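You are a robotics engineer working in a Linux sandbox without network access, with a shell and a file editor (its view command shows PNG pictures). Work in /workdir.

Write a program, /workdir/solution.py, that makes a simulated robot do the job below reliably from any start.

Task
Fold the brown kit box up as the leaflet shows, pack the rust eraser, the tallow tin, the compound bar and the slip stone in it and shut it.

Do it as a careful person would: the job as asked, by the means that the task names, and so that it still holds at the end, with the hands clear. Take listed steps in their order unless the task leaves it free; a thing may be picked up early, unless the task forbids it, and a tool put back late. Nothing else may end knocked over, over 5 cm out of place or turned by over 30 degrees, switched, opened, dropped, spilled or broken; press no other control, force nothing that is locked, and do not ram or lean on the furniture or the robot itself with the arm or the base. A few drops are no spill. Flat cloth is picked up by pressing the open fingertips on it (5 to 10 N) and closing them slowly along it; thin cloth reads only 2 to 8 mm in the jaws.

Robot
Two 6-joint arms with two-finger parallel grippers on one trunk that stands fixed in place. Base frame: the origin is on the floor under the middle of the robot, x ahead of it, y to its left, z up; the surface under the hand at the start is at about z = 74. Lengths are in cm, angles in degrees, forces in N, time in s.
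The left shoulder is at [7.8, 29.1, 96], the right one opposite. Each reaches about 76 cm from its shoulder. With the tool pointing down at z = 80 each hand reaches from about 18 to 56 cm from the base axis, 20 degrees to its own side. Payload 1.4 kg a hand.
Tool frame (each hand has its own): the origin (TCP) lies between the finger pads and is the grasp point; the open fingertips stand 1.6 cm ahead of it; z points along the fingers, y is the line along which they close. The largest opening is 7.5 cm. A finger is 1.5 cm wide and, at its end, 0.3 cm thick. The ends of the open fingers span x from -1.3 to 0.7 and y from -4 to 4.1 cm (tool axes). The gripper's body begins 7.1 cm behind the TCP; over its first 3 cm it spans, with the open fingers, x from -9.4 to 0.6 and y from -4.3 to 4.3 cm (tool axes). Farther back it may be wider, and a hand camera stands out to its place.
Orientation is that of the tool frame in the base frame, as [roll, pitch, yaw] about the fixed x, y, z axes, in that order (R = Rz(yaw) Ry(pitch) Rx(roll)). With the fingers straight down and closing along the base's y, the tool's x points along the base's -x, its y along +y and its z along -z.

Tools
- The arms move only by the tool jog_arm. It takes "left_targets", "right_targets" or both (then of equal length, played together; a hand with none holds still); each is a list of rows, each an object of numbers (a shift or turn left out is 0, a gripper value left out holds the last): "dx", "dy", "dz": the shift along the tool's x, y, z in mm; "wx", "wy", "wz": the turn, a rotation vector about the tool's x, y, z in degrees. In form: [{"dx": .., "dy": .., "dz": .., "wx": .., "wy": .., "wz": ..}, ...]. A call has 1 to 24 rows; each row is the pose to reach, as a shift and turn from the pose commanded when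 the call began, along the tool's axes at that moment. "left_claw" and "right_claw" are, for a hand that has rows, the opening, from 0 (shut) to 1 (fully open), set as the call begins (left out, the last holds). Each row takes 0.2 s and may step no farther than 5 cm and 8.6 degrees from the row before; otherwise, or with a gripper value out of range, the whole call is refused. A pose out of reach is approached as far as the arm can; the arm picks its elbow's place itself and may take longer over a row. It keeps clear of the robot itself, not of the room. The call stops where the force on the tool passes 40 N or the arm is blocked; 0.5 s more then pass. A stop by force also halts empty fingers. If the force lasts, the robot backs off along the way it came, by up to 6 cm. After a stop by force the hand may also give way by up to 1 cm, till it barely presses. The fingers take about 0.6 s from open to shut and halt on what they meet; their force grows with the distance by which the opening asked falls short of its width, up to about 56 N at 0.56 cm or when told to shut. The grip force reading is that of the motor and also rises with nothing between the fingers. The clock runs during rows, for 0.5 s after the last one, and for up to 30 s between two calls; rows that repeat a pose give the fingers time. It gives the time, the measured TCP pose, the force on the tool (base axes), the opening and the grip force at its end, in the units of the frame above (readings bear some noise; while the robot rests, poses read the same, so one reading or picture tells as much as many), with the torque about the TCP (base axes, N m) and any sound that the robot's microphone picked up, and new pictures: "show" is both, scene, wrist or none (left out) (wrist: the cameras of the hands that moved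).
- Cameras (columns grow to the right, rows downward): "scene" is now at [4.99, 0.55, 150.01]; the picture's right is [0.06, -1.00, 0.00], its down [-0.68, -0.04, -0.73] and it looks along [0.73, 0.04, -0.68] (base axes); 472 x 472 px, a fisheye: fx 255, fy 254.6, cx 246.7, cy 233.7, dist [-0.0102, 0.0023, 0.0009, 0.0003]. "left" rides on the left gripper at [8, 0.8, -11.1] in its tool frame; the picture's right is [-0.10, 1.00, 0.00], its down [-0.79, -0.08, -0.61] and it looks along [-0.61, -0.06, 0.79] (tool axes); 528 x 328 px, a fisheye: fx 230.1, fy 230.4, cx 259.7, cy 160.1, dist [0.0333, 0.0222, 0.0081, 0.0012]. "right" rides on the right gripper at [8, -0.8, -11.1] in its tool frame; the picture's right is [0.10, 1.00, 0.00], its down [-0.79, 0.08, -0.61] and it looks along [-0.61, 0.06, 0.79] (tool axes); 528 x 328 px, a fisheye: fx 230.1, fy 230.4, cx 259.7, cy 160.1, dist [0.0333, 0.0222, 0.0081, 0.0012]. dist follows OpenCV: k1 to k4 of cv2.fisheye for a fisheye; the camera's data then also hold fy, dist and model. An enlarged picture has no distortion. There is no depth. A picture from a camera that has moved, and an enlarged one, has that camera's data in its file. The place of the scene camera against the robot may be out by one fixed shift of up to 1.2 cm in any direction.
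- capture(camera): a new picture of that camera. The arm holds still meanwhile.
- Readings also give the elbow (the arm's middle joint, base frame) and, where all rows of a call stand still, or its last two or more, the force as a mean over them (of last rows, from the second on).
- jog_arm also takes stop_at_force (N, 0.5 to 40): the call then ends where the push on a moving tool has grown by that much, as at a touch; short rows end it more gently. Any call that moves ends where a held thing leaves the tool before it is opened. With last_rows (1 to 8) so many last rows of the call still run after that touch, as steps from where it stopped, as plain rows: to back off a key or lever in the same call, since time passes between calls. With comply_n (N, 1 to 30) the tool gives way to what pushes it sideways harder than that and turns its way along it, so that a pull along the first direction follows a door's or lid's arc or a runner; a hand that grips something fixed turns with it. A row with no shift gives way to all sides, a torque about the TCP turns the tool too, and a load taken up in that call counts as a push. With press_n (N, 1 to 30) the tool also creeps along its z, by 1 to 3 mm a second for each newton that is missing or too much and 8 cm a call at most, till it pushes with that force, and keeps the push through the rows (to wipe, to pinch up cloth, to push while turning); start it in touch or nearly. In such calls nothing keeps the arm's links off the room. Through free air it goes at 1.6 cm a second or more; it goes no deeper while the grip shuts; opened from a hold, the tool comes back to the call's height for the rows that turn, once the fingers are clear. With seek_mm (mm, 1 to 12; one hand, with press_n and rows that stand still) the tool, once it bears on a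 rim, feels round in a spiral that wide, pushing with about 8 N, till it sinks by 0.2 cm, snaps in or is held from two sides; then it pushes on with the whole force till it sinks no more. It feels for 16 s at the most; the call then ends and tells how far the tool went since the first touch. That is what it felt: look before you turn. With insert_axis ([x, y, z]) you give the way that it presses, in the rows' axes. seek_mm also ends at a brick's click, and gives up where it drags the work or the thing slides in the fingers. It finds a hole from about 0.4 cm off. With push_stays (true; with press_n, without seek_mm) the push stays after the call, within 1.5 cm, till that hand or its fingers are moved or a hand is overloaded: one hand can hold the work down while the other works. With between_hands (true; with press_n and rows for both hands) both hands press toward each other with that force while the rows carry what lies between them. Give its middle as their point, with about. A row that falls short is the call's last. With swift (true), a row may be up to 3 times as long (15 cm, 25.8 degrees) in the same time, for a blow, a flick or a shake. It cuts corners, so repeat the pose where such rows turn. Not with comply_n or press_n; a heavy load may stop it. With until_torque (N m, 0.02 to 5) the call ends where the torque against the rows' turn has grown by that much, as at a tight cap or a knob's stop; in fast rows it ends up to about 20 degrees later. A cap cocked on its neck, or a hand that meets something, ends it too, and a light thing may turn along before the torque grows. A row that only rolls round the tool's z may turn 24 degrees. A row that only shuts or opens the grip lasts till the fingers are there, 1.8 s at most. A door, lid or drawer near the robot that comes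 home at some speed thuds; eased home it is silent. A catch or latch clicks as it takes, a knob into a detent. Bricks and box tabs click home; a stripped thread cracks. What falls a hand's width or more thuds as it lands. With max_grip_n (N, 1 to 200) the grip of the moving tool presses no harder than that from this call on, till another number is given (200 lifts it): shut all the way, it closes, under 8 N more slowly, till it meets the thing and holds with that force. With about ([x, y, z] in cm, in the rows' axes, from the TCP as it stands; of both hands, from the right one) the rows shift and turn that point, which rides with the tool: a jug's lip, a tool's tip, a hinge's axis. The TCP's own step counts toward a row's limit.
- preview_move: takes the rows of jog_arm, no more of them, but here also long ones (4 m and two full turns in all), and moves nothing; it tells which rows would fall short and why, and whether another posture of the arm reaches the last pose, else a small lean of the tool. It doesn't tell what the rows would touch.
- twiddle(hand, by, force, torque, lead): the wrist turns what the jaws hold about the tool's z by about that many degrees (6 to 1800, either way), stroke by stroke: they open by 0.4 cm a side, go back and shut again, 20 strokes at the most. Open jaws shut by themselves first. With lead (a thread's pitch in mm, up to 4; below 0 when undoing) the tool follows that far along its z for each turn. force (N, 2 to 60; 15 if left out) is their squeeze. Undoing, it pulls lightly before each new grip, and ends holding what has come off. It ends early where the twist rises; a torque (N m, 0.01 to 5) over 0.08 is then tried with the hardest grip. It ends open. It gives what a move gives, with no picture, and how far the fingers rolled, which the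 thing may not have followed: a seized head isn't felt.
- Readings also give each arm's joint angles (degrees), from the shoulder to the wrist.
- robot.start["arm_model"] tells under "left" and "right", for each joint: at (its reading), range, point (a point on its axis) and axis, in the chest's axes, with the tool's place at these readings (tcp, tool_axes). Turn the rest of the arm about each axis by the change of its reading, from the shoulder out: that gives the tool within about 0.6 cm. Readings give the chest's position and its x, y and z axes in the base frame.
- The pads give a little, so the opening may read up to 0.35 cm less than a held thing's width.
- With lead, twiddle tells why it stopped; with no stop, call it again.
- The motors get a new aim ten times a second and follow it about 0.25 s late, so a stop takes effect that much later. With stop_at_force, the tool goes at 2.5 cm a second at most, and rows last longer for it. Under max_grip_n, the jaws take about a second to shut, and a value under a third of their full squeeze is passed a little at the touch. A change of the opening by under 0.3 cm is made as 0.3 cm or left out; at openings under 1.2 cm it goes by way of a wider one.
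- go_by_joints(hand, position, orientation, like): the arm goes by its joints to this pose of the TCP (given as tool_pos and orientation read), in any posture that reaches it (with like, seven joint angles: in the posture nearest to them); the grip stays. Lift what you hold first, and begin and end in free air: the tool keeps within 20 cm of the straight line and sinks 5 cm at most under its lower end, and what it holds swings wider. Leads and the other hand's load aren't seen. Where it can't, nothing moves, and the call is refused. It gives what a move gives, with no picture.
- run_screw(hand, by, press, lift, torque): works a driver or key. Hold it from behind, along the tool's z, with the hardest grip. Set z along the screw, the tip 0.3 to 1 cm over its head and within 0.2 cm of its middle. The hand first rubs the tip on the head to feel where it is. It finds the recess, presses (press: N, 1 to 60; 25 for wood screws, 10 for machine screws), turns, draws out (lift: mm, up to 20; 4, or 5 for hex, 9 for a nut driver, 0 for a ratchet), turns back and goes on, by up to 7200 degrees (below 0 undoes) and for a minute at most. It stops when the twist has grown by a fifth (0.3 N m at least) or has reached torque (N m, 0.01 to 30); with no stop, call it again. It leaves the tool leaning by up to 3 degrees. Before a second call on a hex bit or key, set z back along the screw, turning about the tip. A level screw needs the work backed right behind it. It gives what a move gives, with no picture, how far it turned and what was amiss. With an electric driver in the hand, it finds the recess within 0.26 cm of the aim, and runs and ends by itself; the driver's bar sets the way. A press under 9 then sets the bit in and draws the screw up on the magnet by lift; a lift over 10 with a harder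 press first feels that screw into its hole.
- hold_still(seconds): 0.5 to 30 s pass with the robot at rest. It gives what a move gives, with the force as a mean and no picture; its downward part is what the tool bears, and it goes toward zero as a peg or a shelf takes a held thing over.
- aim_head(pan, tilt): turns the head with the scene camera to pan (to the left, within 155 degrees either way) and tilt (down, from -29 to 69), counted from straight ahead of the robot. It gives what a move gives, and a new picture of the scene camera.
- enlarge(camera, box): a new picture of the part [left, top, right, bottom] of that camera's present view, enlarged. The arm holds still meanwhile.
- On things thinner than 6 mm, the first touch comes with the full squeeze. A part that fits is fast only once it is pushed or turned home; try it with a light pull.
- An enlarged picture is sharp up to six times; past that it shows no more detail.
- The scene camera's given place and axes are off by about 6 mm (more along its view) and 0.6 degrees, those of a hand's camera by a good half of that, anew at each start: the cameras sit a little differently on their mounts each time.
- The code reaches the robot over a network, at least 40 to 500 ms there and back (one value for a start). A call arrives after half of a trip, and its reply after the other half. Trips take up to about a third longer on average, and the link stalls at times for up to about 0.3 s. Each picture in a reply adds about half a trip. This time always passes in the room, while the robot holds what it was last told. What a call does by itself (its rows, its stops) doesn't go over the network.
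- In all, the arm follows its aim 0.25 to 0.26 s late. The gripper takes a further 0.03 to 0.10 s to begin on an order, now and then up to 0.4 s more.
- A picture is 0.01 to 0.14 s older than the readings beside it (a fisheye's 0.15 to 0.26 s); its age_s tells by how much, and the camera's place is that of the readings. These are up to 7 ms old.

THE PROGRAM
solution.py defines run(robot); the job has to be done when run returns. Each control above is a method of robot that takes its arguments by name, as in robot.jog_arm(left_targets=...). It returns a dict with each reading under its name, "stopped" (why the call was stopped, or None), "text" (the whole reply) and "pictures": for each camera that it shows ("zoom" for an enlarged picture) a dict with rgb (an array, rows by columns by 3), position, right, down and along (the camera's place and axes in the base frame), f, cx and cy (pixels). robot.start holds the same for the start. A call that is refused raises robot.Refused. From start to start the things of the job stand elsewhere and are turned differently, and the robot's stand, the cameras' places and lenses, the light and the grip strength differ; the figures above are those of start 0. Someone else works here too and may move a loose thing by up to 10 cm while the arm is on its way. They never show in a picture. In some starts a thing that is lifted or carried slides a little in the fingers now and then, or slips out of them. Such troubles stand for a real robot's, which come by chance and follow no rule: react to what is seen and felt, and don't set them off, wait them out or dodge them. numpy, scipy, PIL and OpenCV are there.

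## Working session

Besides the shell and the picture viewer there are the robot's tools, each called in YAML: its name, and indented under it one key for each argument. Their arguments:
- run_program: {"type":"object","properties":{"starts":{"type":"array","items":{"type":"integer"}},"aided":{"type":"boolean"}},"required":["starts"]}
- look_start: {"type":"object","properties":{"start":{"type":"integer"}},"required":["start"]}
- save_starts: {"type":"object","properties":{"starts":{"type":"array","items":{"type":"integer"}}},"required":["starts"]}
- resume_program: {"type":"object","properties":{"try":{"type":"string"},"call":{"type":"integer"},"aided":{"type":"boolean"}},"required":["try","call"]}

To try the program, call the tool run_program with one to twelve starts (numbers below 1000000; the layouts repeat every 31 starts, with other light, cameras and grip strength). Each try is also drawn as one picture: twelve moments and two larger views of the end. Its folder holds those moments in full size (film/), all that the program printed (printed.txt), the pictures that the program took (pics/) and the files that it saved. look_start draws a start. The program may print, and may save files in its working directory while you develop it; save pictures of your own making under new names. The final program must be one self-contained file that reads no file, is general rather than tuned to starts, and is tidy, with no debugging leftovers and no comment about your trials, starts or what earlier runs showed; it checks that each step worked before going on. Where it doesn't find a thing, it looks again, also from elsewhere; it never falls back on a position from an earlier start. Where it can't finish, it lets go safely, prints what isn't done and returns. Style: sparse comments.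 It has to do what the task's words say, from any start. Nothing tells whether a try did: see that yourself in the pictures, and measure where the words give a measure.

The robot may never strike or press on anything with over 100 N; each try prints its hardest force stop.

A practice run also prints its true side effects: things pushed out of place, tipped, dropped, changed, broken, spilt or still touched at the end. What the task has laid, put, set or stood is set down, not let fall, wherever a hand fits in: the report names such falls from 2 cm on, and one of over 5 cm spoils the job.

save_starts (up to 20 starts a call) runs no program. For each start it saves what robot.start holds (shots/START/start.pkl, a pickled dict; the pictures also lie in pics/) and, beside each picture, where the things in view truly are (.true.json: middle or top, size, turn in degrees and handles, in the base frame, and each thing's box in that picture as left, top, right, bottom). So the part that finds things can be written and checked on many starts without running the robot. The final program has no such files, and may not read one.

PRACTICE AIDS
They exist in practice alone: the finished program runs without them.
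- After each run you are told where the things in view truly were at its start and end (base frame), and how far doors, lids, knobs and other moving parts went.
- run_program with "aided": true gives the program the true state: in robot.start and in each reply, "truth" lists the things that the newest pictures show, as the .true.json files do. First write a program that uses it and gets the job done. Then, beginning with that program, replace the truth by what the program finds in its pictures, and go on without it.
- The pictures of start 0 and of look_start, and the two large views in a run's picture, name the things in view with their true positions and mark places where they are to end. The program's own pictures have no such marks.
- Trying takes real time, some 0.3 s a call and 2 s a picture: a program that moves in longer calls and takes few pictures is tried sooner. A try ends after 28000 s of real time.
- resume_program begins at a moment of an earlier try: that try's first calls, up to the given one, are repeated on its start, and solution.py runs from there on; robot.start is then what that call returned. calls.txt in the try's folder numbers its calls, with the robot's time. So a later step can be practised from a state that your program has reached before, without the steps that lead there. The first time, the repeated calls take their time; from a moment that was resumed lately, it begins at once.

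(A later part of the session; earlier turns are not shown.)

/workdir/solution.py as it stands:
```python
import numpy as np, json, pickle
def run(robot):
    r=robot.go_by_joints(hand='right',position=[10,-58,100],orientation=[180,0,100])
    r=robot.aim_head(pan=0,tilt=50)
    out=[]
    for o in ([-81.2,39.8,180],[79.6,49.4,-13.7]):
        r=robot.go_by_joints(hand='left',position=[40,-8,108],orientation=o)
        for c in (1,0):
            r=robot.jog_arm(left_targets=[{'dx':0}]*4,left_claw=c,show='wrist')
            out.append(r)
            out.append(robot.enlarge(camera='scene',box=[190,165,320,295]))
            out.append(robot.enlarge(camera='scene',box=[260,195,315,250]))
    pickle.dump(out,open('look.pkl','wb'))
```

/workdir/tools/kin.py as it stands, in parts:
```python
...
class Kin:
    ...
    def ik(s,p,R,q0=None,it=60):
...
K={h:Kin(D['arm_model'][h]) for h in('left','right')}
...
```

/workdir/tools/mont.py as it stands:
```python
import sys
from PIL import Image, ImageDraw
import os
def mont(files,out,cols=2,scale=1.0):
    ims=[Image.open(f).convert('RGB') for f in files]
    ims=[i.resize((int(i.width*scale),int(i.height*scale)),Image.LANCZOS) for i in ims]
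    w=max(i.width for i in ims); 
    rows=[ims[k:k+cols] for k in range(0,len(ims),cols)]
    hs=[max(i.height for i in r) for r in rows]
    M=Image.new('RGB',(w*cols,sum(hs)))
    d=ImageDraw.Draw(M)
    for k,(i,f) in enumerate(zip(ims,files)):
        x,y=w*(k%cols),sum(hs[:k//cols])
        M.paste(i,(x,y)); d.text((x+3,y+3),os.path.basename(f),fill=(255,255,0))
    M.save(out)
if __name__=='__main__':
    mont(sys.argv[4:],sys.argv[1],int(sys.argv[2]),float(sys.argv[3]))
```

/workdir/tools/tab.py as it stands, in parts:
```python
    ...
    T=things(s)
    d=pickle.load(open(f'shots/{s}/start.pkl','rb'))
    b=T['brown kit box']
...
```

View /tmp/a.png

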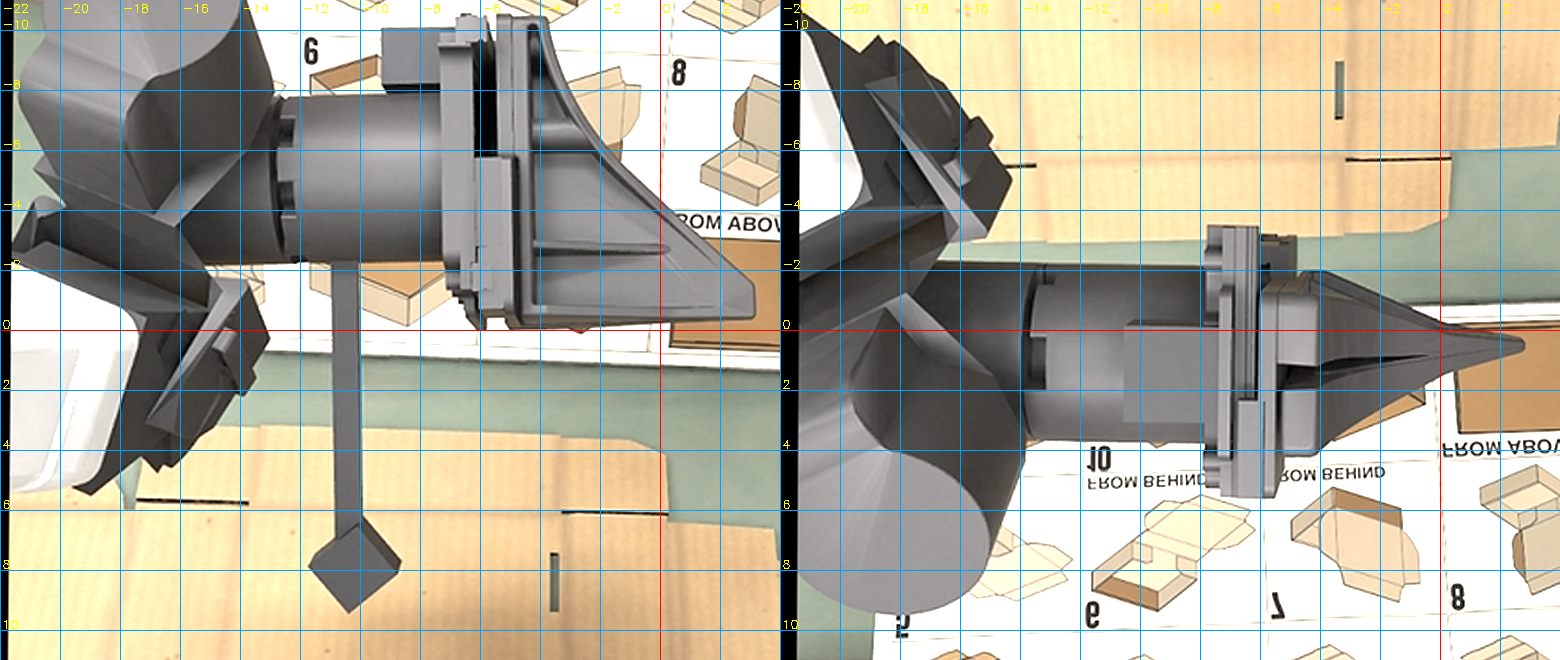

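```bash
cd /workdir; cat > tools/lib.py <<'E'
import numpy as np, pickle, time
from scipy.spatial.transform import Rotation as Rot
np.set_printoptions(precision=2,suppress=True,linewidth=200)
def A(*a): return np.array(a,float)
def unit(v): v=np.array(v,float); return v/np.linalg.norm(v)
def rotv(ax,deg): return Rot.from_rotvec(unit(ax)*np.radians(deg)).as_matrix()
def rpy(o): return Rot.from_euler('xyz',o,degrees=True).as_matrix()
def frame(z,x=None,y=None):
    z=unit(z)
    if x is not None:
        x=np.array(x,float); x=unit(x-z*(x@z)); return np.c_[x,np.cross(z,x),z]
    y=np.array(y,float); y=unit(y-z*(y@z)); return np.c_[np.cross(y,z),y,z]
TIP=A(-0.3,0,1.6)
class Bot:
    def __init__(s,robot):
        s.r=robot; s.last=robot.start; s.cmd={}; s.n=0; s.truth={}
        for h in('left','right'): s.cmd[h]=s.pose(h)
        s.note(robot.start)
    def note(s,r):
        if 'left_tool_pos' in r: s.last=r
        for t in r.get('truth') or []: s.truth[t['name'].replace('brown kit box ','')]=t
        s.seen=[t['name'].replace('brown kit box ','') for t in r.get('truth') or []]
        return r
    def call(s,name,**k):
        s.n+=1
        return s.note(getattr(s.r,name)(**k))
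    def pose(s,h): return A(*s.last[h+'_tool_pos']),rpy(s.last[h+'_orientation'])
    def tip(s,h,pt=TIP): p,R=s.pose(h); return p+R@pt
    def force(s,h): return A(*s.last[h+'_wrist_force'])
    def joints(s,h,tip,R,pt=TIP):
        p=tip-R@pt
        r=s.call('go_by_joints',hand=h,position=list(map(float,p)),orientation=list(map(float,Rot.from_matrix(R).as_euler('xyz',degrees=True))))
        s.cmd[h]=(p,R); return r
    def move(s,left=None,right=None,step=3.0,turn=7.0,pt=TIP,hold=0,claw=None,**k):
        W={h:w for h,w in(('left',left),('right',right)) if w is not None}
        n=max(len(w) for w in W.values())
        P={h:[] for h in W}; cur={h:(s.cmd[h][0]+s.cmd[h][1]@pt,s.cmd[h][1]) for h in W}
        for i in range(n):
            nx={h:(w[min(i,len(w)-1)] if len(w) else cur[h]) for h,w in W.items()}
            nx={h:(np.array(v[0],float),cur[h][1] if v[1] is None else v[1]) for h,v in nx.items()}
            rv={h:Rot.from_matrix(cur[h][1].T@nx[h][1]).as_rotvec() for h in W}
            m=max(max(np.linalg.norm(nx[h][0]-cur[h][0])/step,np.degrees(np.linalg.norm(rv[h]))/turn) for h in W)
            m=max(1,int(np.ceil(m)))
            for h in W:
                for j in range(1,m+1):
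                    R=cur[h][1]@Rot.from_rotvec(rv[h]*j/m).as_matrix()
                    P[h].append((cur[h][0]+(nx[h][0]-cur[h][0])*j/m-R@pt,R))
            cur=nx
        for h in W:
            if not P[h]: P[h]=[s.cmd[h]]
            P[h]+=[P[h][-1]]*hold
        N=len(next(iter(P.values()))); show=k.pop('show',None)
        for a in range(0,N,24):
            kw=dict(k)
            if show and a+24>=N: kw['show']=show
            for h in W:
                p0,R0=s.cmd[h]; rows=[]
                for p,R in P[h][a:a+24]:
                    d=R0.T@(p-p0)*10; w=np.degrees(Rot.from_matrix(R0.T@R).as_rotvec())
                    rows.append(dict(zip(('dx','dy','dz','wx','wy','wz'),map(float,np.r_[d,w]))))
                kw[h+'_targets']=rows
                if claw is not None:
                    c=claw.get(h) if isinstance(claw,dict) else claw
                    if c is not None: kw[h+'_claw']=float(c)
            r=s.call('jog_arm',**kw)
            extra=[l for l in r['text'].split('\n') if not l.startswith(('t:','left_','right_','chest','head'))]
            if extra or r['stopped']: print('  [%d]'%s.n,r['stopped'],extra)
            for h in W: s.cmd[h]=s.pose(h) if r['stopped'] else P[h][a:a+24][-1]
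            if r['stopped']: break
        return r
    def st(s,h,tag='',B=None,pt=TIP):
        c=s.cmd[h][0]+s.cmd[h][1]@pt; m=s.tip(h,pt); f=s.force(h)
        if B is not None: c=B.inv(c); m=B.inv(m); f=B.R.T@f
        print('[%d] %s %s cmd'%(s.n,tag,h),c,'err',m-c,'F',f.round(1),'w',s.last[h+'_grip_width'])
    def ang(s,tag='',cam='scene',box=None):
        if box is None: s.call('capture',camera=cam)
        else: s.call('enlarge',camera=cam,box=box)
        b=s.truth.get('brown kit box')
        print('[%d] %s'%(s.n,tag),{n:s.truth[n]['now'] for n in s.seen if abs(s.truth[n].get('now',0))>0.4},b and (b['centre'],b['yaw'],b['tilt']))
class Box:
    def __init__(s,c,yaw): s.c=A(c[0],c[1],74.0); s.R=rotv([0,0,1],yaw); s.yaw=yaw
    def __call__(s,u,v,z): return s.c+s.R@A(u,v,z)
    def d(s,u,v,z): return s.R@A(u,v,z)
    def inv(s,p): return s.R.T@(p-s.c)
def tbox(b): t=b.truth['brown kit box']; return Box(t['centre'],t['yaw'])
def sc(a): return np.sin(np.radians(a)),np.cos(np.radians(a))
E
cat > tools/mk.sh <<'E'
#!/bin/bash
cat /workdir/tools/lib.py "$@" > /workdir/solution.py
E
chmod +x tools/mk.sh; mkdir -p ex
cat > ex/e1.py <<'E'
def run(robot):
    b=Bot(robot); B=tbox(b)
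    b.call('aim_head',pan=0,tilt=60); Z=[170,160,320,310]
    RL=frame(B.d(0.3,-0.6,-1),x=B.d(0,1,0))
    RL=frame(B.d(0.2,-0.7,-1),x=B.d(-1,0.5,0))
    RR=frame(B.d(0.55,0.15,-1),x=B.d(0,-1,0))
    b.move(left=[(B(0,5,8),RL)],right=[(B(-17.5,-3,8),RR)],claw=0)
    b.st('left','',B); b.st('right','',B)
    for z in (2,1,0.5,0,-0.5,-1,-1.5):
        b.move(left=[(B(0,5,z),None)],step=1.5); b.st('left','',B)
    for z in (2,1,0.5,0,-0.4):
        b.move(right=[(B(-17.5,-3,z),None)],step=1.5); b.st('right','',B)
    b.ang('down',box=Z)
    for u in (-16.5,-15.5,-15,-14.5,-14):
        b.move(right=[(B(u,-3,-0.2),None)],step=0.5); b.st('right','',B)
    b.ang('pushed',box=Z)
    for a in (5,10,20,30,45):
        s,c=sc(a)
        b.move(right=[(B(-9.64-4.4*c,-3,4.4*s),None)],step=0.3); b.st('right',a,B); b.ang(a,box=Z)
E
tools/mk.sh ex/e1.py
cat > /tmp/t.py <<'E'
import sys; sys.path.insert(0,'tools')
from kin import *
from lib import *
B=Box([46.4,2.5],-3)
RL=frame(B.d(0.2,-0.7,-1),x=B.d(-1,0.5,0)); RR=frame(B.d(0.55,0.15,-1),x=B.d(0,-1,0))
print(K['left'].ik(B(0,5,0)-RL@TIP,RL),K['right'].ik(B(-17.5,-3,0)-RR@TIP,RR))
E
python3 /tmp/t.py
```

```text
(array([17.53, 49.23, 94.27, 16.23, 59.52, -0.49]), np.float64(0.0005974666179398997)) (array([ 66.9 ,  36.34, 119.63,   5.76, 113.83, -25.91]), np.float64(0.0029344691313604844))
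```

run_program:
  starts: [0]
  aided: true

```text
start 0: the program ran to its end; ended at 41 s after 31 calls; force stops 0; side effects: care box is still touched; picture: runs/007_start0/film.png
truly, at the start (base frame, cm): brown kit box middle [46.4, 2.5, 74.1], turned -3.0 degrees; rust eraser middle [40.8, 32.9, 75.3], turned -51.0 degrees; brown kit box inside top [46.5, 2.7, 74.3], turned -3.0 degrees; tallow tin middle [44.9, -46.7, 75.0], turned -155.0 degrees; compound bar middle [56.7, 34.5, 75.3], turned 19.0 degrees; slip stone middle [48.6, -35.4, 74.9], turned -125.0 degrees; brown kit box left front ear middle [33.4, -8.0, 74.1], turned to 0.0 degrees (shut 90.0, open 0.0); brown kit box left back ear middle [34.7, 14.4, 74.1], turned to 0.0 degrees (shut 90.0, open 0.0); brown kit box inner wall middle [45.5, -15.0, 74.1], turned to 0.0 degrees (shut 90.0, open 0.0); brown kit box wall top middle [45.6, -12.0, 74.1], turned to 0.0 degrees (shut 90.0, open 0.0); brown kit box front wall middle [45.8, -8.9, 74.1], turned to -0.0 degrees (shut 90.0, open 0.0); brown kit box left side middle [34.0, 3.2, 74.1], turned to 0.0 degrees (shut 90.0, open 0.0); brown kit box left lid wing middle [36.4, 25.8, 74.1], turned to 0.0 degrees (shut 90.0, open 0.0); brown kit box back wall middle [47.1, 13.9, 74.1], turned to 0.0 degrees (shut 90.0, open 0.0); brown kit box lid middle [47.7, 24.8, 74.1], turned to -0.0 degrees (shut 90.0, open 0.0); brown kit box right front ear middle [58.2, -9.4, 74.1], turned to -0.0 degrees (shut 90.0, open 0.0)
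truly, at the end (base frame, cm): brown kit box middle [46.9, 2.4, 74.1], turned -2.0 degrees; rust eraser middle [40.8, 32.7, 75.3], turned -50.0 degrees; brown kit box inside top [46.9, 2.5, 74.3], turned -2.0 degrees; tallow tin middle [44.9, -46.7, 75.0], turned -155.0 degrees; compound bar middle [56.8, 34.5, 75.3], turned 20.0 degrees; slip stone middle [48.6, -35.4, 74.9], turned -125.0 degrees; brown kit box back wall middle [47.3, 13.8, 74.1], turned to 0.0 degrees (shut 90.0, open 0.0); brown kit box left side middle [34.5, 2.9, 74.1], turned to 0.0 degrees (shut 90.0, open 0.0); brown kit box left front ear middle [34.0, -8.4, 74.2], turned to 0.1 degrees (shut 90.0, open 0.0); brown kit box left back ear middle [35.0, 14.1, 74.2], turned to 0.1 degrees (shut 90.0, open 0.0); brown kit box right back ear middle [59.7, 13.1, 74.2], turned to 0.0 degrees (shut 90.0, open 0.0); brown kit box right side middle [59.3, 1.8, 74.2], turned to 0.0 degrees (shut 90.0, open 0.0); brown kit box front wall middle [46.4, -9.1, 74.2], turned to 0.0 degrees (shut 90.0, open 0.0); brown kit box lid middle [47.8, 24.7, 74.1], turned to -0.0 degrees (shut 90.0, open 0.0); brown kit box wall top middle [46.2, -12.1, 74.2], turned to 0.0 degrees (shut 90.0, open 0.0); brown kit box inner wall middle [46.1, -15.2, 74.2], turned to 0.0 degrees (shut 90.0, open 0.0)
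truly, parts that move: brown kit box left front ear turns from 90 (shut) to 0 (open) degrees: 0 at the start, 0 to 0.1 on the way, 0.1 at the end; brown kit box left back ear turns from 90 (shut) to 0 (open) degrees: 0 at the start, 0 to 0.1 on the way, 0.1 at the end; brown kit box inner wall turns from 90 (shut) to 0 (open) degrees: 0 at the start, 0 to 0 on the way, 0 at the end; brown kit box wall top turns from 90 (shut) to 0 (open) degrees: 0 at the start, 0 to 0 on the way, 0 at the end; brown kit box front wall turns from 90 (shut) to 0 (open) degrees: -0 at the start, -0 to -0 on the way, 0 at the end; brown kit box left side turns from 90 (shut) to 0 (open) degrees: 0 at the start, 0 to 0 on the way, 0 at the end; brown kit box left lid wing turns from 90 (shut) to 0 (open) degrees: 0 at the start, 0 to 0 on the way, 0 at the end; brown kit box back wall turns from 90 (shut) to 0 (open) degrees: 0 at the start, 0 to 0 on the way, 0 at the end
07  0.13  0.27] F [-0.2 -0.3  1.6] w 0.0
  [12] None ["right joints allow a turn about the tool's z of: [40.0, -30.0]"]
[12]  right cmd [-17.5  -3.    0.5] err [0.07 0.09 0.55] F [-1.5 -0.5  5. ] w 0.0
  [13] None ["right joints allow a turn about the tool's z of: [40.0, -30.0]"]
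[13]  right cmd [-17.5  -3.    0. ] err [-0.04  0.13  1.06] F [-1.   0.8  5.3] w 0.0
  [14] None ["right joints allow a turn about the tool's z of: [40.0, -30.0]"]
[14]  right cmd [-17.5  -3.   -0.4] err [0.05 0.07 1.41] F [-4.  -1.8  8.4] w 0.0
[15] down {} ([46.5, 2.5, 74.1], -3.0, 0)
  [16] None ["right joints allow a turn about the tool's z of: [40.0, -40.0]"]
[16]  right cmd [-16.5  -3.   -0.2] err [-0.87 -0.    1.19] F [-7.   0.4 10.4] w 0.0
  [17] None ["right joints allow a turn about the tool's z of: [60.0, -60.0]"]
[17]  right cmd [-15.5  -3.   -0.2] err [-1.75 -0.08  1.19] F [-10.4  -0.9  13.6] w 0.0
  [18] None ["right joints allow a turn about the tool's z of: [60.0, -80.0]"]
[18]  right cmd [-15.   -3.   -0.2] err [-2.19 -0.1   1.11] F [-12.6  -2.5  15.4] w 0.0
  [19] None ["right joints allow a turn about the tool's z of: [70.0, -90.0]"]
[19]  right cmd [-14.5  -3.   -0.2] err [-2.62 -0.16  1.11] F [-13.8  -1.5  17.6] w 0.0
  [20] None ["right joints allow a turn about the tool's z of: [150.0, -80.0]"]
[20]  right cmd [-14.   -3.   -0.2] err [-3.11 -0.17  1.06] F [-13.9  -1.4  17.9] w 0.0
[21] pushed {} ([46.5, 2.5, 74.1], -3.0, 0)
  [22] None ["right joints allow a turn about the tool's z of: [150.0, -80.0]"]
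[22] 5 right cmd [-14.02  -3.     0.38] err [-3.09 -0.15  0.53] F [-12.3  -0.7  13.1] w 0.0
[23] 5 {} ([46.5, 2.5, 74.1], -3.0, 0)
  [24] None ["right joints allow a turn about the tool's z of: [150.0, -80.0]"]
[24] 10 right cmd [-13.97  -3.     0.76] err [-3.1  -0.14  0.18] F [-11.1  -0.8  11.2] w 0.0
[25] 10 {} ([46.5, 2.5, 74.1], -3.0, 0)
  [26] None ["right joints allow a turn about the tool's z of: [150.0, -80.0]"]
[26] 20 right cmd [-13.77  -3.     1.5 ] err [-0.47 -0.09  0.19] F [-0.5 -1.6  0.9] w 0.0
[27] 20 {} ([46.9, 2.4, 74.1], -2.0, 0)
  [28] None ["right joints allow a turn about the tool's z of: [160.0, -80.0]"]
[28] 30 right cmd [-13.45  -3.     2.2 ] err [-0.39 -0.09 -0.27] F [-0.8  0.1 -0.3] w 0.0
[29] 30 {} ([46.9, 2.4, 74.1], -2.0, 0)
  [30] None ["right joints allow a turn about the tool's z of: [160.0, -80.0]"]
[30] 45 right cmd [-12.75  -3.     3.11] err [-0.2  -0.13 -0.39] F [-0.3 -0.  -0.1] w 0.0
[31] 45 {} ([46.9, 2.4, 74.1], -2.0, 0)
```

```bash
cd /workdir; R=runs/007_start0; grep -v "joints allow" $R/printed.txt | head -16; python3 tools/mont.py /tmp/a.png 4 1 $R/pics/0{15,21,27,31}_zoom.png
```

```text
[2]  left cmd [-0.  5.  8.] err [-0.07  0.09  0.09] F [-3.   0.2  0.1] w 0.0
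[2]  right cmd [-17.5  -3.    8. ] err [-0.02  0.12  0.07] F [1.  1.8 0.1] w 0.0
[3]  left cmd [-0.  5.  2.] err [ 0.27 -0.07  0.33] F [0.2 0.1 0.3] w 0.0
[4]  left cmd [-0.  5.  1.] err [ 0.17 -0.01  0.27] F [-0.1  0.5  0.9] w 0.0
[5]  left cmd [-0.   5.   0.5] err [ 0.11 -0.13  0.67] F [-0.4  0.2  3.5] w 0.0
[6]  left cmd [-0.  5.  0.] err [ 0.14 -0.07  1.15] F [-0.4  2.1  4.8] w 0.0
[7]  left cmd [-0.   5.  -0.5] err [ 0.06 -0.18  1.59] F [-1.   2.2  7. ] w 0.0
[8]  left cmd [-0.  5. -1.] err [ 0.05 -0.18  2.06] F [-2.9  3.5  8.6] w 0.0
[9]  left cmd [-0.   5.  -1.5] err [ 0.09 -0.18  2.54] F [-2.3  4.   9.3] w 0.0
[10]  right cmd [-17.5  -3.    2. ] err [-0.07  0.2   0.36] F [-0.4  0.3  1.3] w 0.0
[11]  right cmd [-17.5  -3.    1. ] err [-0.07  0.13  0.27] F [-0.2 -0.3  1.6] w 0.0
[12]  right cmd [-17.5  -3.    0.5] err [0.07 0.09 0.55] F [-1.5 -0.5  5. ] w 0.0
[13]  right cmd [-17.5  -3.    0. ] err [-0.04  0.13  1.06] F [-1.   0.8  5.3] w 0.0
[14]  right cmd [-17.5  -3.   -0.4] err [0.05 0.07 1.41] F [-4.  -1.8  8.4] w 0.0
[15] down {} ([46.5, 2.5, 74.1], -3.0, 0)
[16]  right cmd [-16.5  -3.   -0.2] err [-0.87 -0.    1.19] F [-7.   0.4 10.4] w 0.0Traceback (most recent call last):
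  File "/workdir/tools/mont.py", line 17, in <module>
    mont(sys.argv[4:],sys.argv[1],int(sys.argv[2]),float(sys.argv[3]))
    ~~~~^^^^^^^^^^^^^^^^^^^^^^^^^^^^^^^^^^^^^^^^^^^^^^^^^^^^^^^^^^^^^^
  File "/workdir/tools/mont.py", line 5, in mont
    ims=[Image.open(f).convert('RGB') for f in files]
         ~~~~~~~~~~^^^
    fp = builtins.open(filename, "rb")
FileNotFoundError: [Errno 2] No such file or directory: 'runs/007_start0/pics/015_zoom.png'
```

View /tmp/a.png

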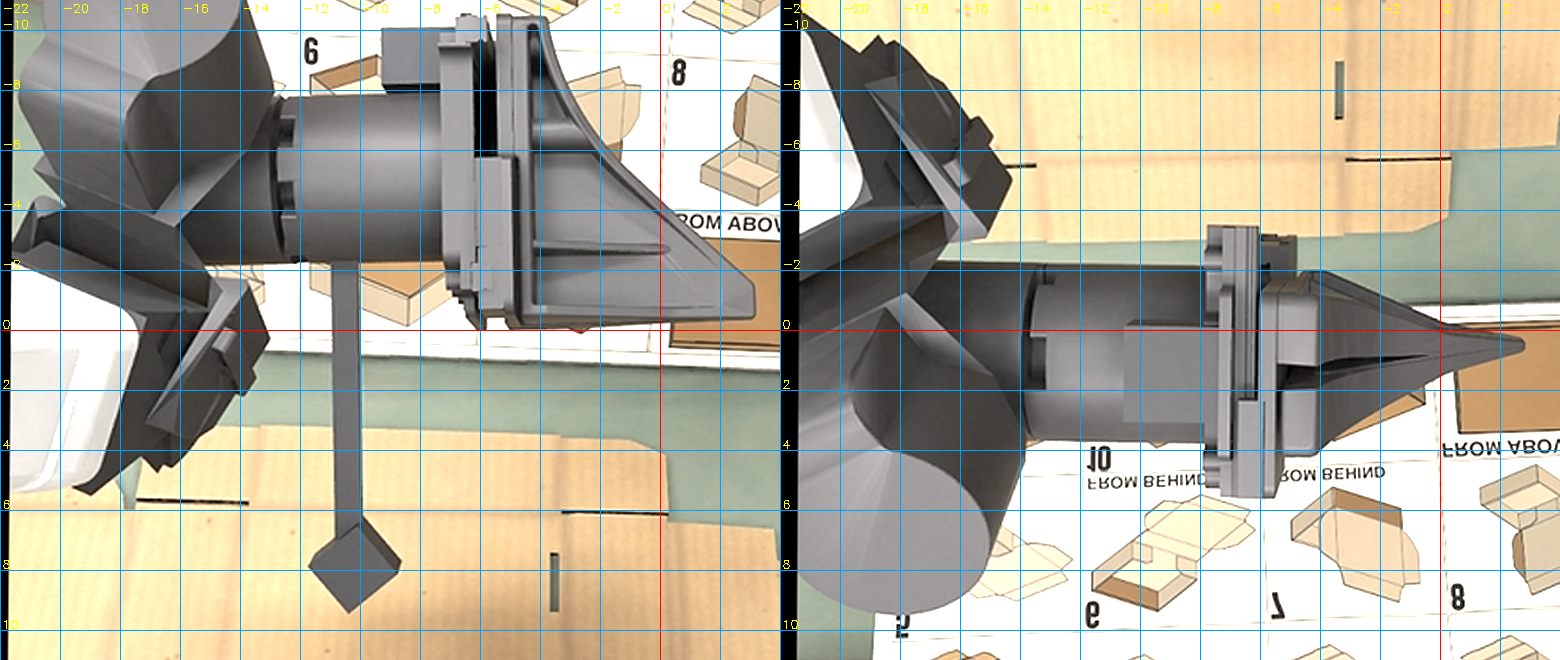

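```bash
cd /workdir; R=runs/007_start0; ls $R/pics | grep png | tr '\n' ' '; python3 tools/mont.py /tmp/a.png 4 1 $(ls $R/pics/*zoom.png | sed -n '1p;2p;5p;7p')
```

```text
000_left.png 000_right.png 000_scene.png 001_scene.png 018_zoom.png 025_zoom.png 028_zoom.png 030_zoom.png 032_zoom.png 035_zoom.png 037_zoom.png 
```

View /tmp/a.png

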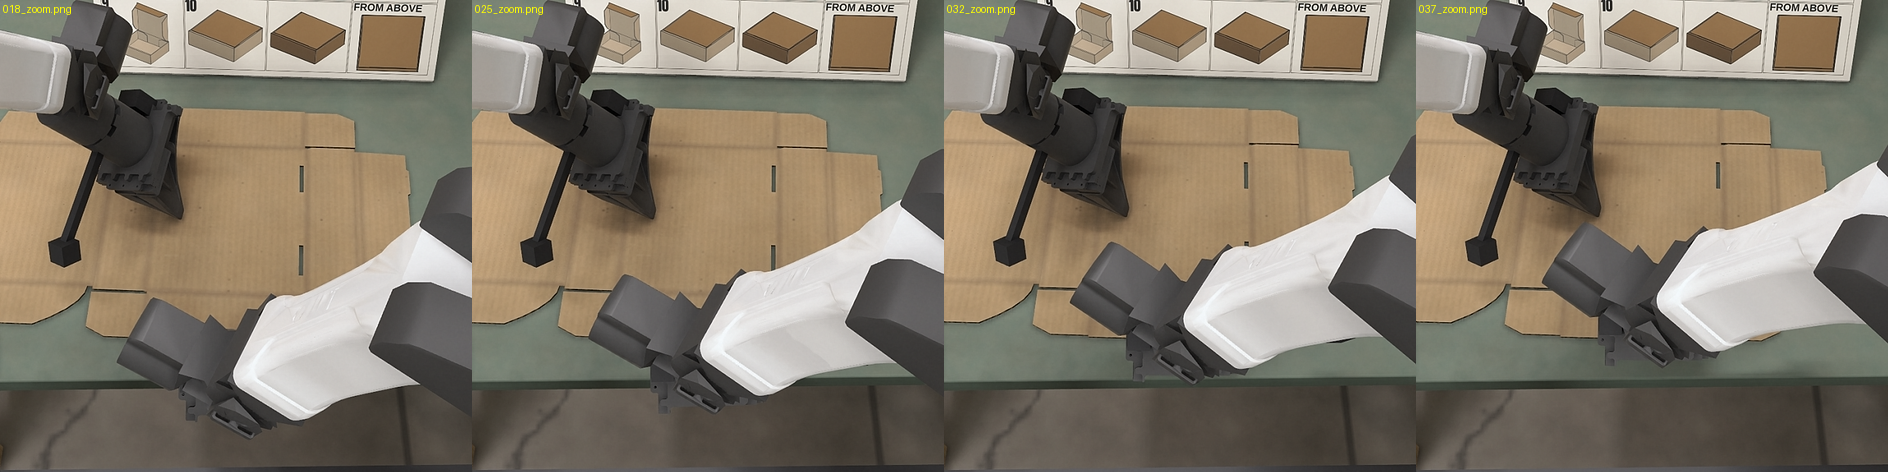

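```bash
cd /workdir; cat > tools/cam.py <<'E'
import numpy as np, cv2
def project(c,P):
    W=np.asarray(P,float)-c['position']
    x,y,z=W@c['right'],W@c['down'],W@c['along']
    if c.get('model')=='fisheye':
        r=np.hypot(x,y); t=np.arctan2(r,z); k=c['dist']
        d=t*(1+k[0]*t**2+k[1]*t**4+k[2]*t**6+k[3]*t**8)/np.maximum(r,1e-9)
        return np.stack([c['f']*x*d+c['cx'],c['fy']*y*d+c['cy']],-1)
    z=np.maximum(z,1e-6)
    return np.stack([c['f']*x/z+c['cx'],c.get('fy',c['f'])*y/z+c['cy']],-1)
def top(c,x0=0,x1=100,y0=-75,y1=75,S=3,z=74):
    yy,xx=np.meshgrid(np.arange(y1,y0,-1/S),np.arange(x1,x0,-1/S))
    uv=project(c,np.stack([xx,yy,np.full_like(xx,z)],-1)).astype('f')
    return cv2.remap(c['rgb'],uv[...,0],uv[...,1],cv2.INTER_LINEAR)
E
cat > /tmp/t.py <<'E'
import sys; sys.path.insert(0,'tools')
from cam import *
import pickle
ims=[]
for s in range(31):
    d=pickle.load(open(f'shots/{s}/start.pkl','rb'))['pictures']
    a=top(d['scene'],S=2.6); l=top(d['left'],S=2.6); r=top(d['right'],S=2.6)
    im=a.copy()
    def ok(i): 
        h=cv2.cvtColor(i,cv2.COLOR_RGB2HSV); return (h[...,1]>35)&(h[...,2]>60)
    m=~ok(im)&ok(l); im[m]=l[m]; m=~ok(im)&ok(r); im[m]=r[m]
    for x in (20,40,60): cv2.line(im,(0,int((100-x)*2.6)),(12,int((100-x)*2.6)),(255,0,0)); cv2.line(im,(192,int((100-x)*2.6)),(198,int((100-x)*2.6)),(255,0,0))
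    cv2.putText(im,str(s),(5,18),0,0.7,(255,255,0),2); ims.append(im)
ims+= [ims[0]*0]*4
cv2.imwrite('/tmp/a.png',np.vstack([np.hstack(ims[i:i+5]) for i in range(0,35,5)])[...,::-1])
E
python3 /tmp/t.py
```

```text
(no output)
```

View /tmp/a.png

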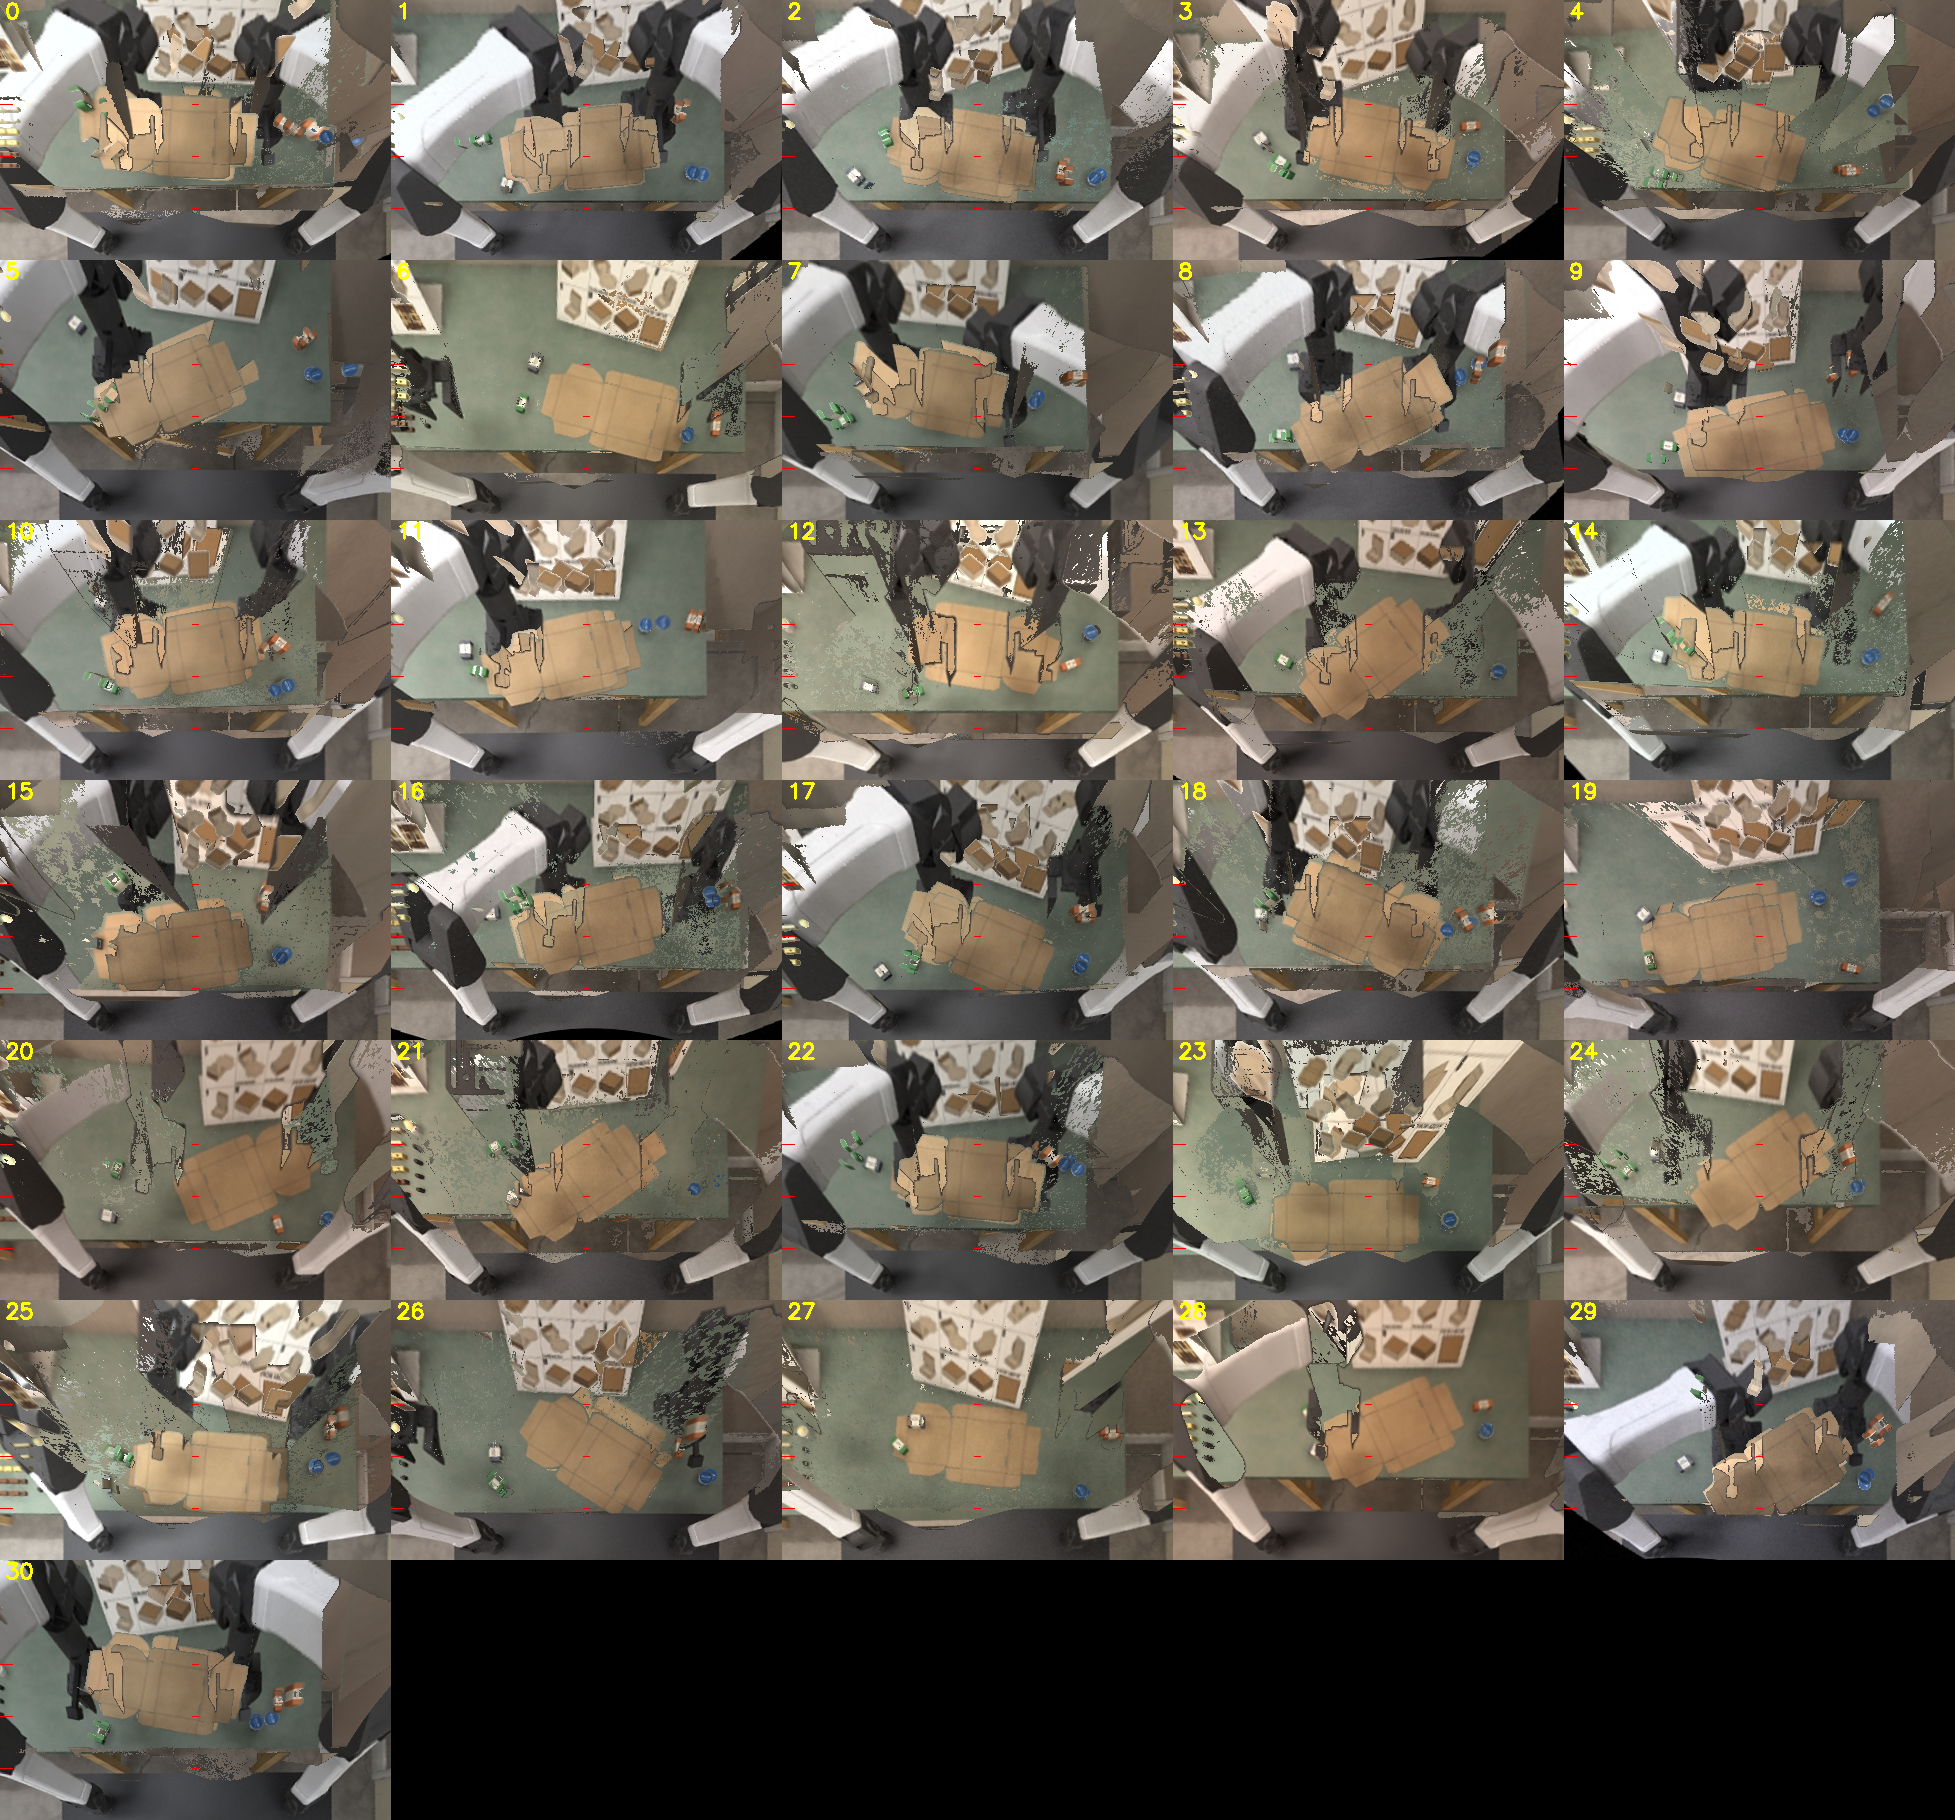

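```bash
cd /workdir; sed -i "s/if not l.startswith(('t:','left_','right_','chest','head'))\]/if not l.startswith(('t:','left_','right_','chest','head')) and 'joints allow' not in l]/" tools/lib.py
cat >> tools/lib.py <<'E'
def rel(b,h,B):
    return np.degrees(Rot.from_matrix(B.R.T@b.pose(h)[1]@b.cmd[h][1].T@B.R).as_rotvec()).round(1)
E
cat > ex/e2.py <<'E'
def run(robot):
    b=Bot(robot); B=tbox(b)
    b.call('aim_head',pan=0,tilt=62); Z=[180,160,320,300]
    b.joints('left',A(25,35,95),rpy([180,0,180]))
    RR=frame(B.d(0,0.2,-1),x=B.d(0,-1,0))
    b.move(right=[(B(12.3,-2,8),RR)],claw=1)
    for z in (3,1.5,0,-1.5):
        b.move(right=[(B(12.3,-2,z),None)],step=1.5); b.st('right','',B); print(rel(b,'right',B))
    b.ang('down',box=Z); b.call('capture',camera='right')
    b.move(right=[],hold=6,claw=0,max_grip_n=8);  b.st('right','closed',B); print(b.last['right_finger_force'])
    b.ang('closed',box=Z); b.call('capture',camera='right')
    w=b.last['right_grip_width']
    c=b.cmd['right'][0]+RR@TIP; piv=c+B.d(-w/2,0,0)
    for a in (5,10,15,20,30,40,50):
        Q=rotv(B.d(0,-1,0),a)
        b.move(right=[(piv+Q@(c-piv),Q@RR)],turn=2.5); b.st('right',a,B); print(rel(b,'right',B)); b.ang(a,cam='right')
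    b.ang('top',box=Z)
    b.move(right=[],hold=3,claw=1,max_grip_n=200)
    p=b.tip('right'); b.move(right=[(p+A(0,0,8),None)])
    b.ang('free',box=Z)
E
tools/mk.sh ex/e2.py
cat > tools/sh.sh <<'E'
#!/bin/bash
# usage: sh.sh cols scale pattern [sed selection]
R=$(ls -d /workdir/runs/* | sort | tail -1); [ -n "$RUN" ] && R=$(ls -d /workdir/runs/$RUN*| tail -1)
python3 /workdir/tools/mont.py /tmp/a.png $1 $2 $(ls $R/pics/*.png | grep -v /000_ | grep -E "$3" | sed -n "${4:-p}")
E
chmod +x tools/sh.sh
```

```text
(no output)
```

run_program:
  starts: [23]
  aided: true

```text
start 23: the program ran to its end; ended at 41 s after 30 calls; force stops 0; side effects: none; picture: runs/008_start23/film.png
truly, at the start (base frame, cm): brown kit box middle [31.2, 0.9, 74.1], turned 0.0 degrees; rust eraser middle [47.7, 39.1, 75.0], turned 89.0 degrees; brown kit box inside top [31.2, 1.1, 74.3], turned 0.0 degrees; tallow tin middle [30.3, -30.5, 75.0], turned 103.0 degrees; compound bar middle [40.0, 46.4, 75.0], turned -150.0 degrees; slip stone middle [49.5, -24.9, 74.9], turned 87.0 degrees; brown kit box front wall middle [31.1, -10.5, 74.1], turned to -0.0 degrees (shut 90.0, open 0.0); brown kit box wall top middle [31.1, -13.6, 74.1], turned to -0.0 degrees (shut 90.0, open 0.0); brown kit box lid middle [31.3, 23.2, 74.1], turned to 0.0 degrees (shut 90.0, open 0.0); brown kit box inner wall middle [31.0, -16.7, 74.1], turned to -0.0 degrees (shut 90.0, open 0.0); brown kit box back wall middle [31.3, 12.3, 74.1], turned to -0.0 degrees (shut 90.0, open 0.0); brown kit box right lid wing middle [42.7, 23.5, 74.1], turned to 0.0 degrees (shut 90.0, open 0.0); brown kit box right front ear middle [43.5, -10.4, 74.1], turned to -0.0 degrees (shut 90.0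, open 0.0); brown kit box lid flap middle [31.4, 33.7, 74.1], turned to 0.0 degrees (shut 90.0, open 0.0); brown kit box left front ear middle [18.7, -10.3, 74.1], turned to -0.0 degrees (shut 90.0, open 0.0); brown kit box left lid wing middle [20.0, 23.7, 74.1], turned to 0.0 degrees (shut 90.0, open 0.0)
truly, at the end (base frame, cm): brown kit box middle [30.6, 1.2, 74.2], turned -1.0 degrees; rust eraser middle [47.7, 39.1, 75.0], turned 89.0 degrees; brown kit box inside top [30.6, 1.4, 74.3], turned -1.0 degrees; tallow tin middle [30.3, -30.5, 75.0], turned 103.0 degrees; compound bar middle [40.0, 46.4, 75.0], turned -150.0 degrees; slip stone middle [49.5, -24.9, 74.9], turned 87.0 degrees; brown kit box right side middle [43.0, 1.1, 74.2], turned to -0.0 degrees (shut 90.0, open 0.0); brown kit box right front ear middle [42.8, -10.2, 74.2], turned to 0.5 degrees (shut 90.0, open 0.0); leaflet middle [64.9, 1.2, 87.3], turned -84.0 degrees; brown kit box right back ear middle [43.1, 12.3, 74.2], turned to 0.1 degrees (shut 90.0, open 0.0); brown kit box front wall middle [30.4, -10.2, 74.2], turned to -0.0 degrees (shut 90.0, open 0.0); brown kit box wall top middle [30.4, -13.3, 74.2], turned to -0.0 degrees (shut 90.0, open 0.0); brown kit box lid flap middle [31.1, 34.0, 74.2], turned to 0.0 degrees (shut 90.0, open 0.0); brown kit box inner wall middle [30.3, -16.3, 74.2], turned to -0.0 degrees (shut 90.0, open 0.0); brown kit box back wall middle [30.7, 12.7, 74.2], turned to -0.0 degrees (shut 90.0, open 0.0); brown kit box left lid wing middle [19.6, 24.1, 74.2], turned to 0.0 degrees (shut 90.0, open 0.0)
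truly, parts that move: brown kit box front wall turns from 90 (shut) to 0 (open) degrees: -0 at the start, -0 to -0 on the way, -0 at the end; brown kit box wall top turns from 90 (shut) to 0 (open) degrees: -0 at the start, -0 to -0 on the way, -0 at the end; brown kit box lid turns from 90 (shut) to 0 (open) degrees: 0 at the start, 0 to 0 on the way, 0 at the end; brown kit box inner wall turns from 90 (shut) to 0 (open) degrees: -0 at the start, -0 to -0 on the way, -0 at the end; brown kit box back wall turns from 90 (shut) to 0 (open) degrees: -0 at the start, -0.1 to -0 on the way, -0 at the end; brown kit box right lid wing turns from 90 (shut) to 0 (open) degrees: 0 at the start, 0 to 0 on the way, 0 at the end; brown kit box right front ear turns from 90 (shut) to 0 (open) degrees: -0 at the start, -0 to 0.5 on the way, 0.5 at the end; brown kit box lid flap turns from 90 (shut) to 0 (open) degrees: 0 at the start, 0 to 0 on the way, 0 at the end
[4]  right cmd [12.3 -2.   3. ] err [ 0.21 -0.04  0.45] F [-1.6 -0.8  1. ] w 7.5
[-0.  -0.3 -0.5]
[5]  right cmd [12.3 -2.   1.5] err [ 0.17 -0.06  0.41] F [-0.2  0.9  0.3] w 7.5
[-0.1 -0.1 -0.4]
[6]  right cmd [12.3 -2.   0. ] err [0.21 0.01 0.92] F [-0.6  0.1  5.9] w 7.5
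[-0.  -0.3 -0.4]
[7]  right cmd [12.3 -2.  -1.5] err [ 0.24 -0.04  2.29] F [-5.5 -3.2  8.1] w 7.48
[-0.  -0.2 -0.4]
[8] down {} ([31.2, 0.9, 74.1], 0.0, 0)
[10] closed right cmd [12.3 -2.  -1.5] err [1.91 0.82 2.44] F [ 0.  -0.8  5.3] w 0.0
1.2
[11] closed {} ([30.6, 1.0, 74.2], -1.0, 0)
[13] 5 right cmd [12.3 -2.  -1.5] err [1.89 0.9  2.64] F [2.1 0.6 8.7] w 0.0
[ 2.  -3.8 -0.4]
[14] 5 {} ([30.6, 1.0, 74.2], -1.0, 0)
[15] 10 right cmd [12.3 -2.  -1.5] err [1.85 0.9  2.8 ] F [0.7 0.1 8.6] w 0.0
[ 1.5 -3.7 -0.4]
[16] 10 {} ([30.6, 1.0, 74.2], -1.0, 0)
[17] 15 right cmd [12.3 -2.  -1.5] err [1.78 0.9  2.94] F [-1.4 -0.4 13. ] w 0.0
[ 1.7 -3.6 -0.5]
[18] 15 {} ([30.6, 1.0, 74.2], -1.0, 0)
[19] 20 right cmd [12.3 -2.  -1.5] err [1.73 0.84 3.12] F [-2.1  0.  11.3] w 0.0
[ 1.5 -3.8 -0.6]
[20] 20 {} ([30.6, 1.0, 74.2], -1.0, 0)
[21] 30 right cmd [12.3 -2.  -1.5] err [1.72 0.77 3.37] F [-3.9 -0.9 11.7] w 0.0
[ 1.1 -4.5 -1.2]
[22] 30 {} ([30.8, 1.0, 74.2], -1.0, 0)
[23] 40 right cmd [12.3 -2.  -1.5] err [2.   0.94 3.65] F [-4.2 -1.5  9.6] w 0.0
[ 2.1 -5.9 -1.5]
[24] 40 {} ([31.4, 1.0, 74.2], 0.0, 0)
[25] 50 right cmd [12.3 -2.  -1.5] err [1.87 0.97 3.77] F [-3.   0.   9.8] w 0.0
[ 2.7 -6.  -2.1]
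[26] 50 {} ([31.7, 1.0, 74.2], 1.0, 0)
[27] top {} ([31.7, 1.0, 74.2], 1.0, 0)
[30] free {'right front ear': 0.5} ([30.6, 1.2, 74.2], -1.0, 0)
```

```bash
cd /workdir; tools/sh.sh 3 1 . '2,5p;8p;13p'
```

```text
(no output)
```

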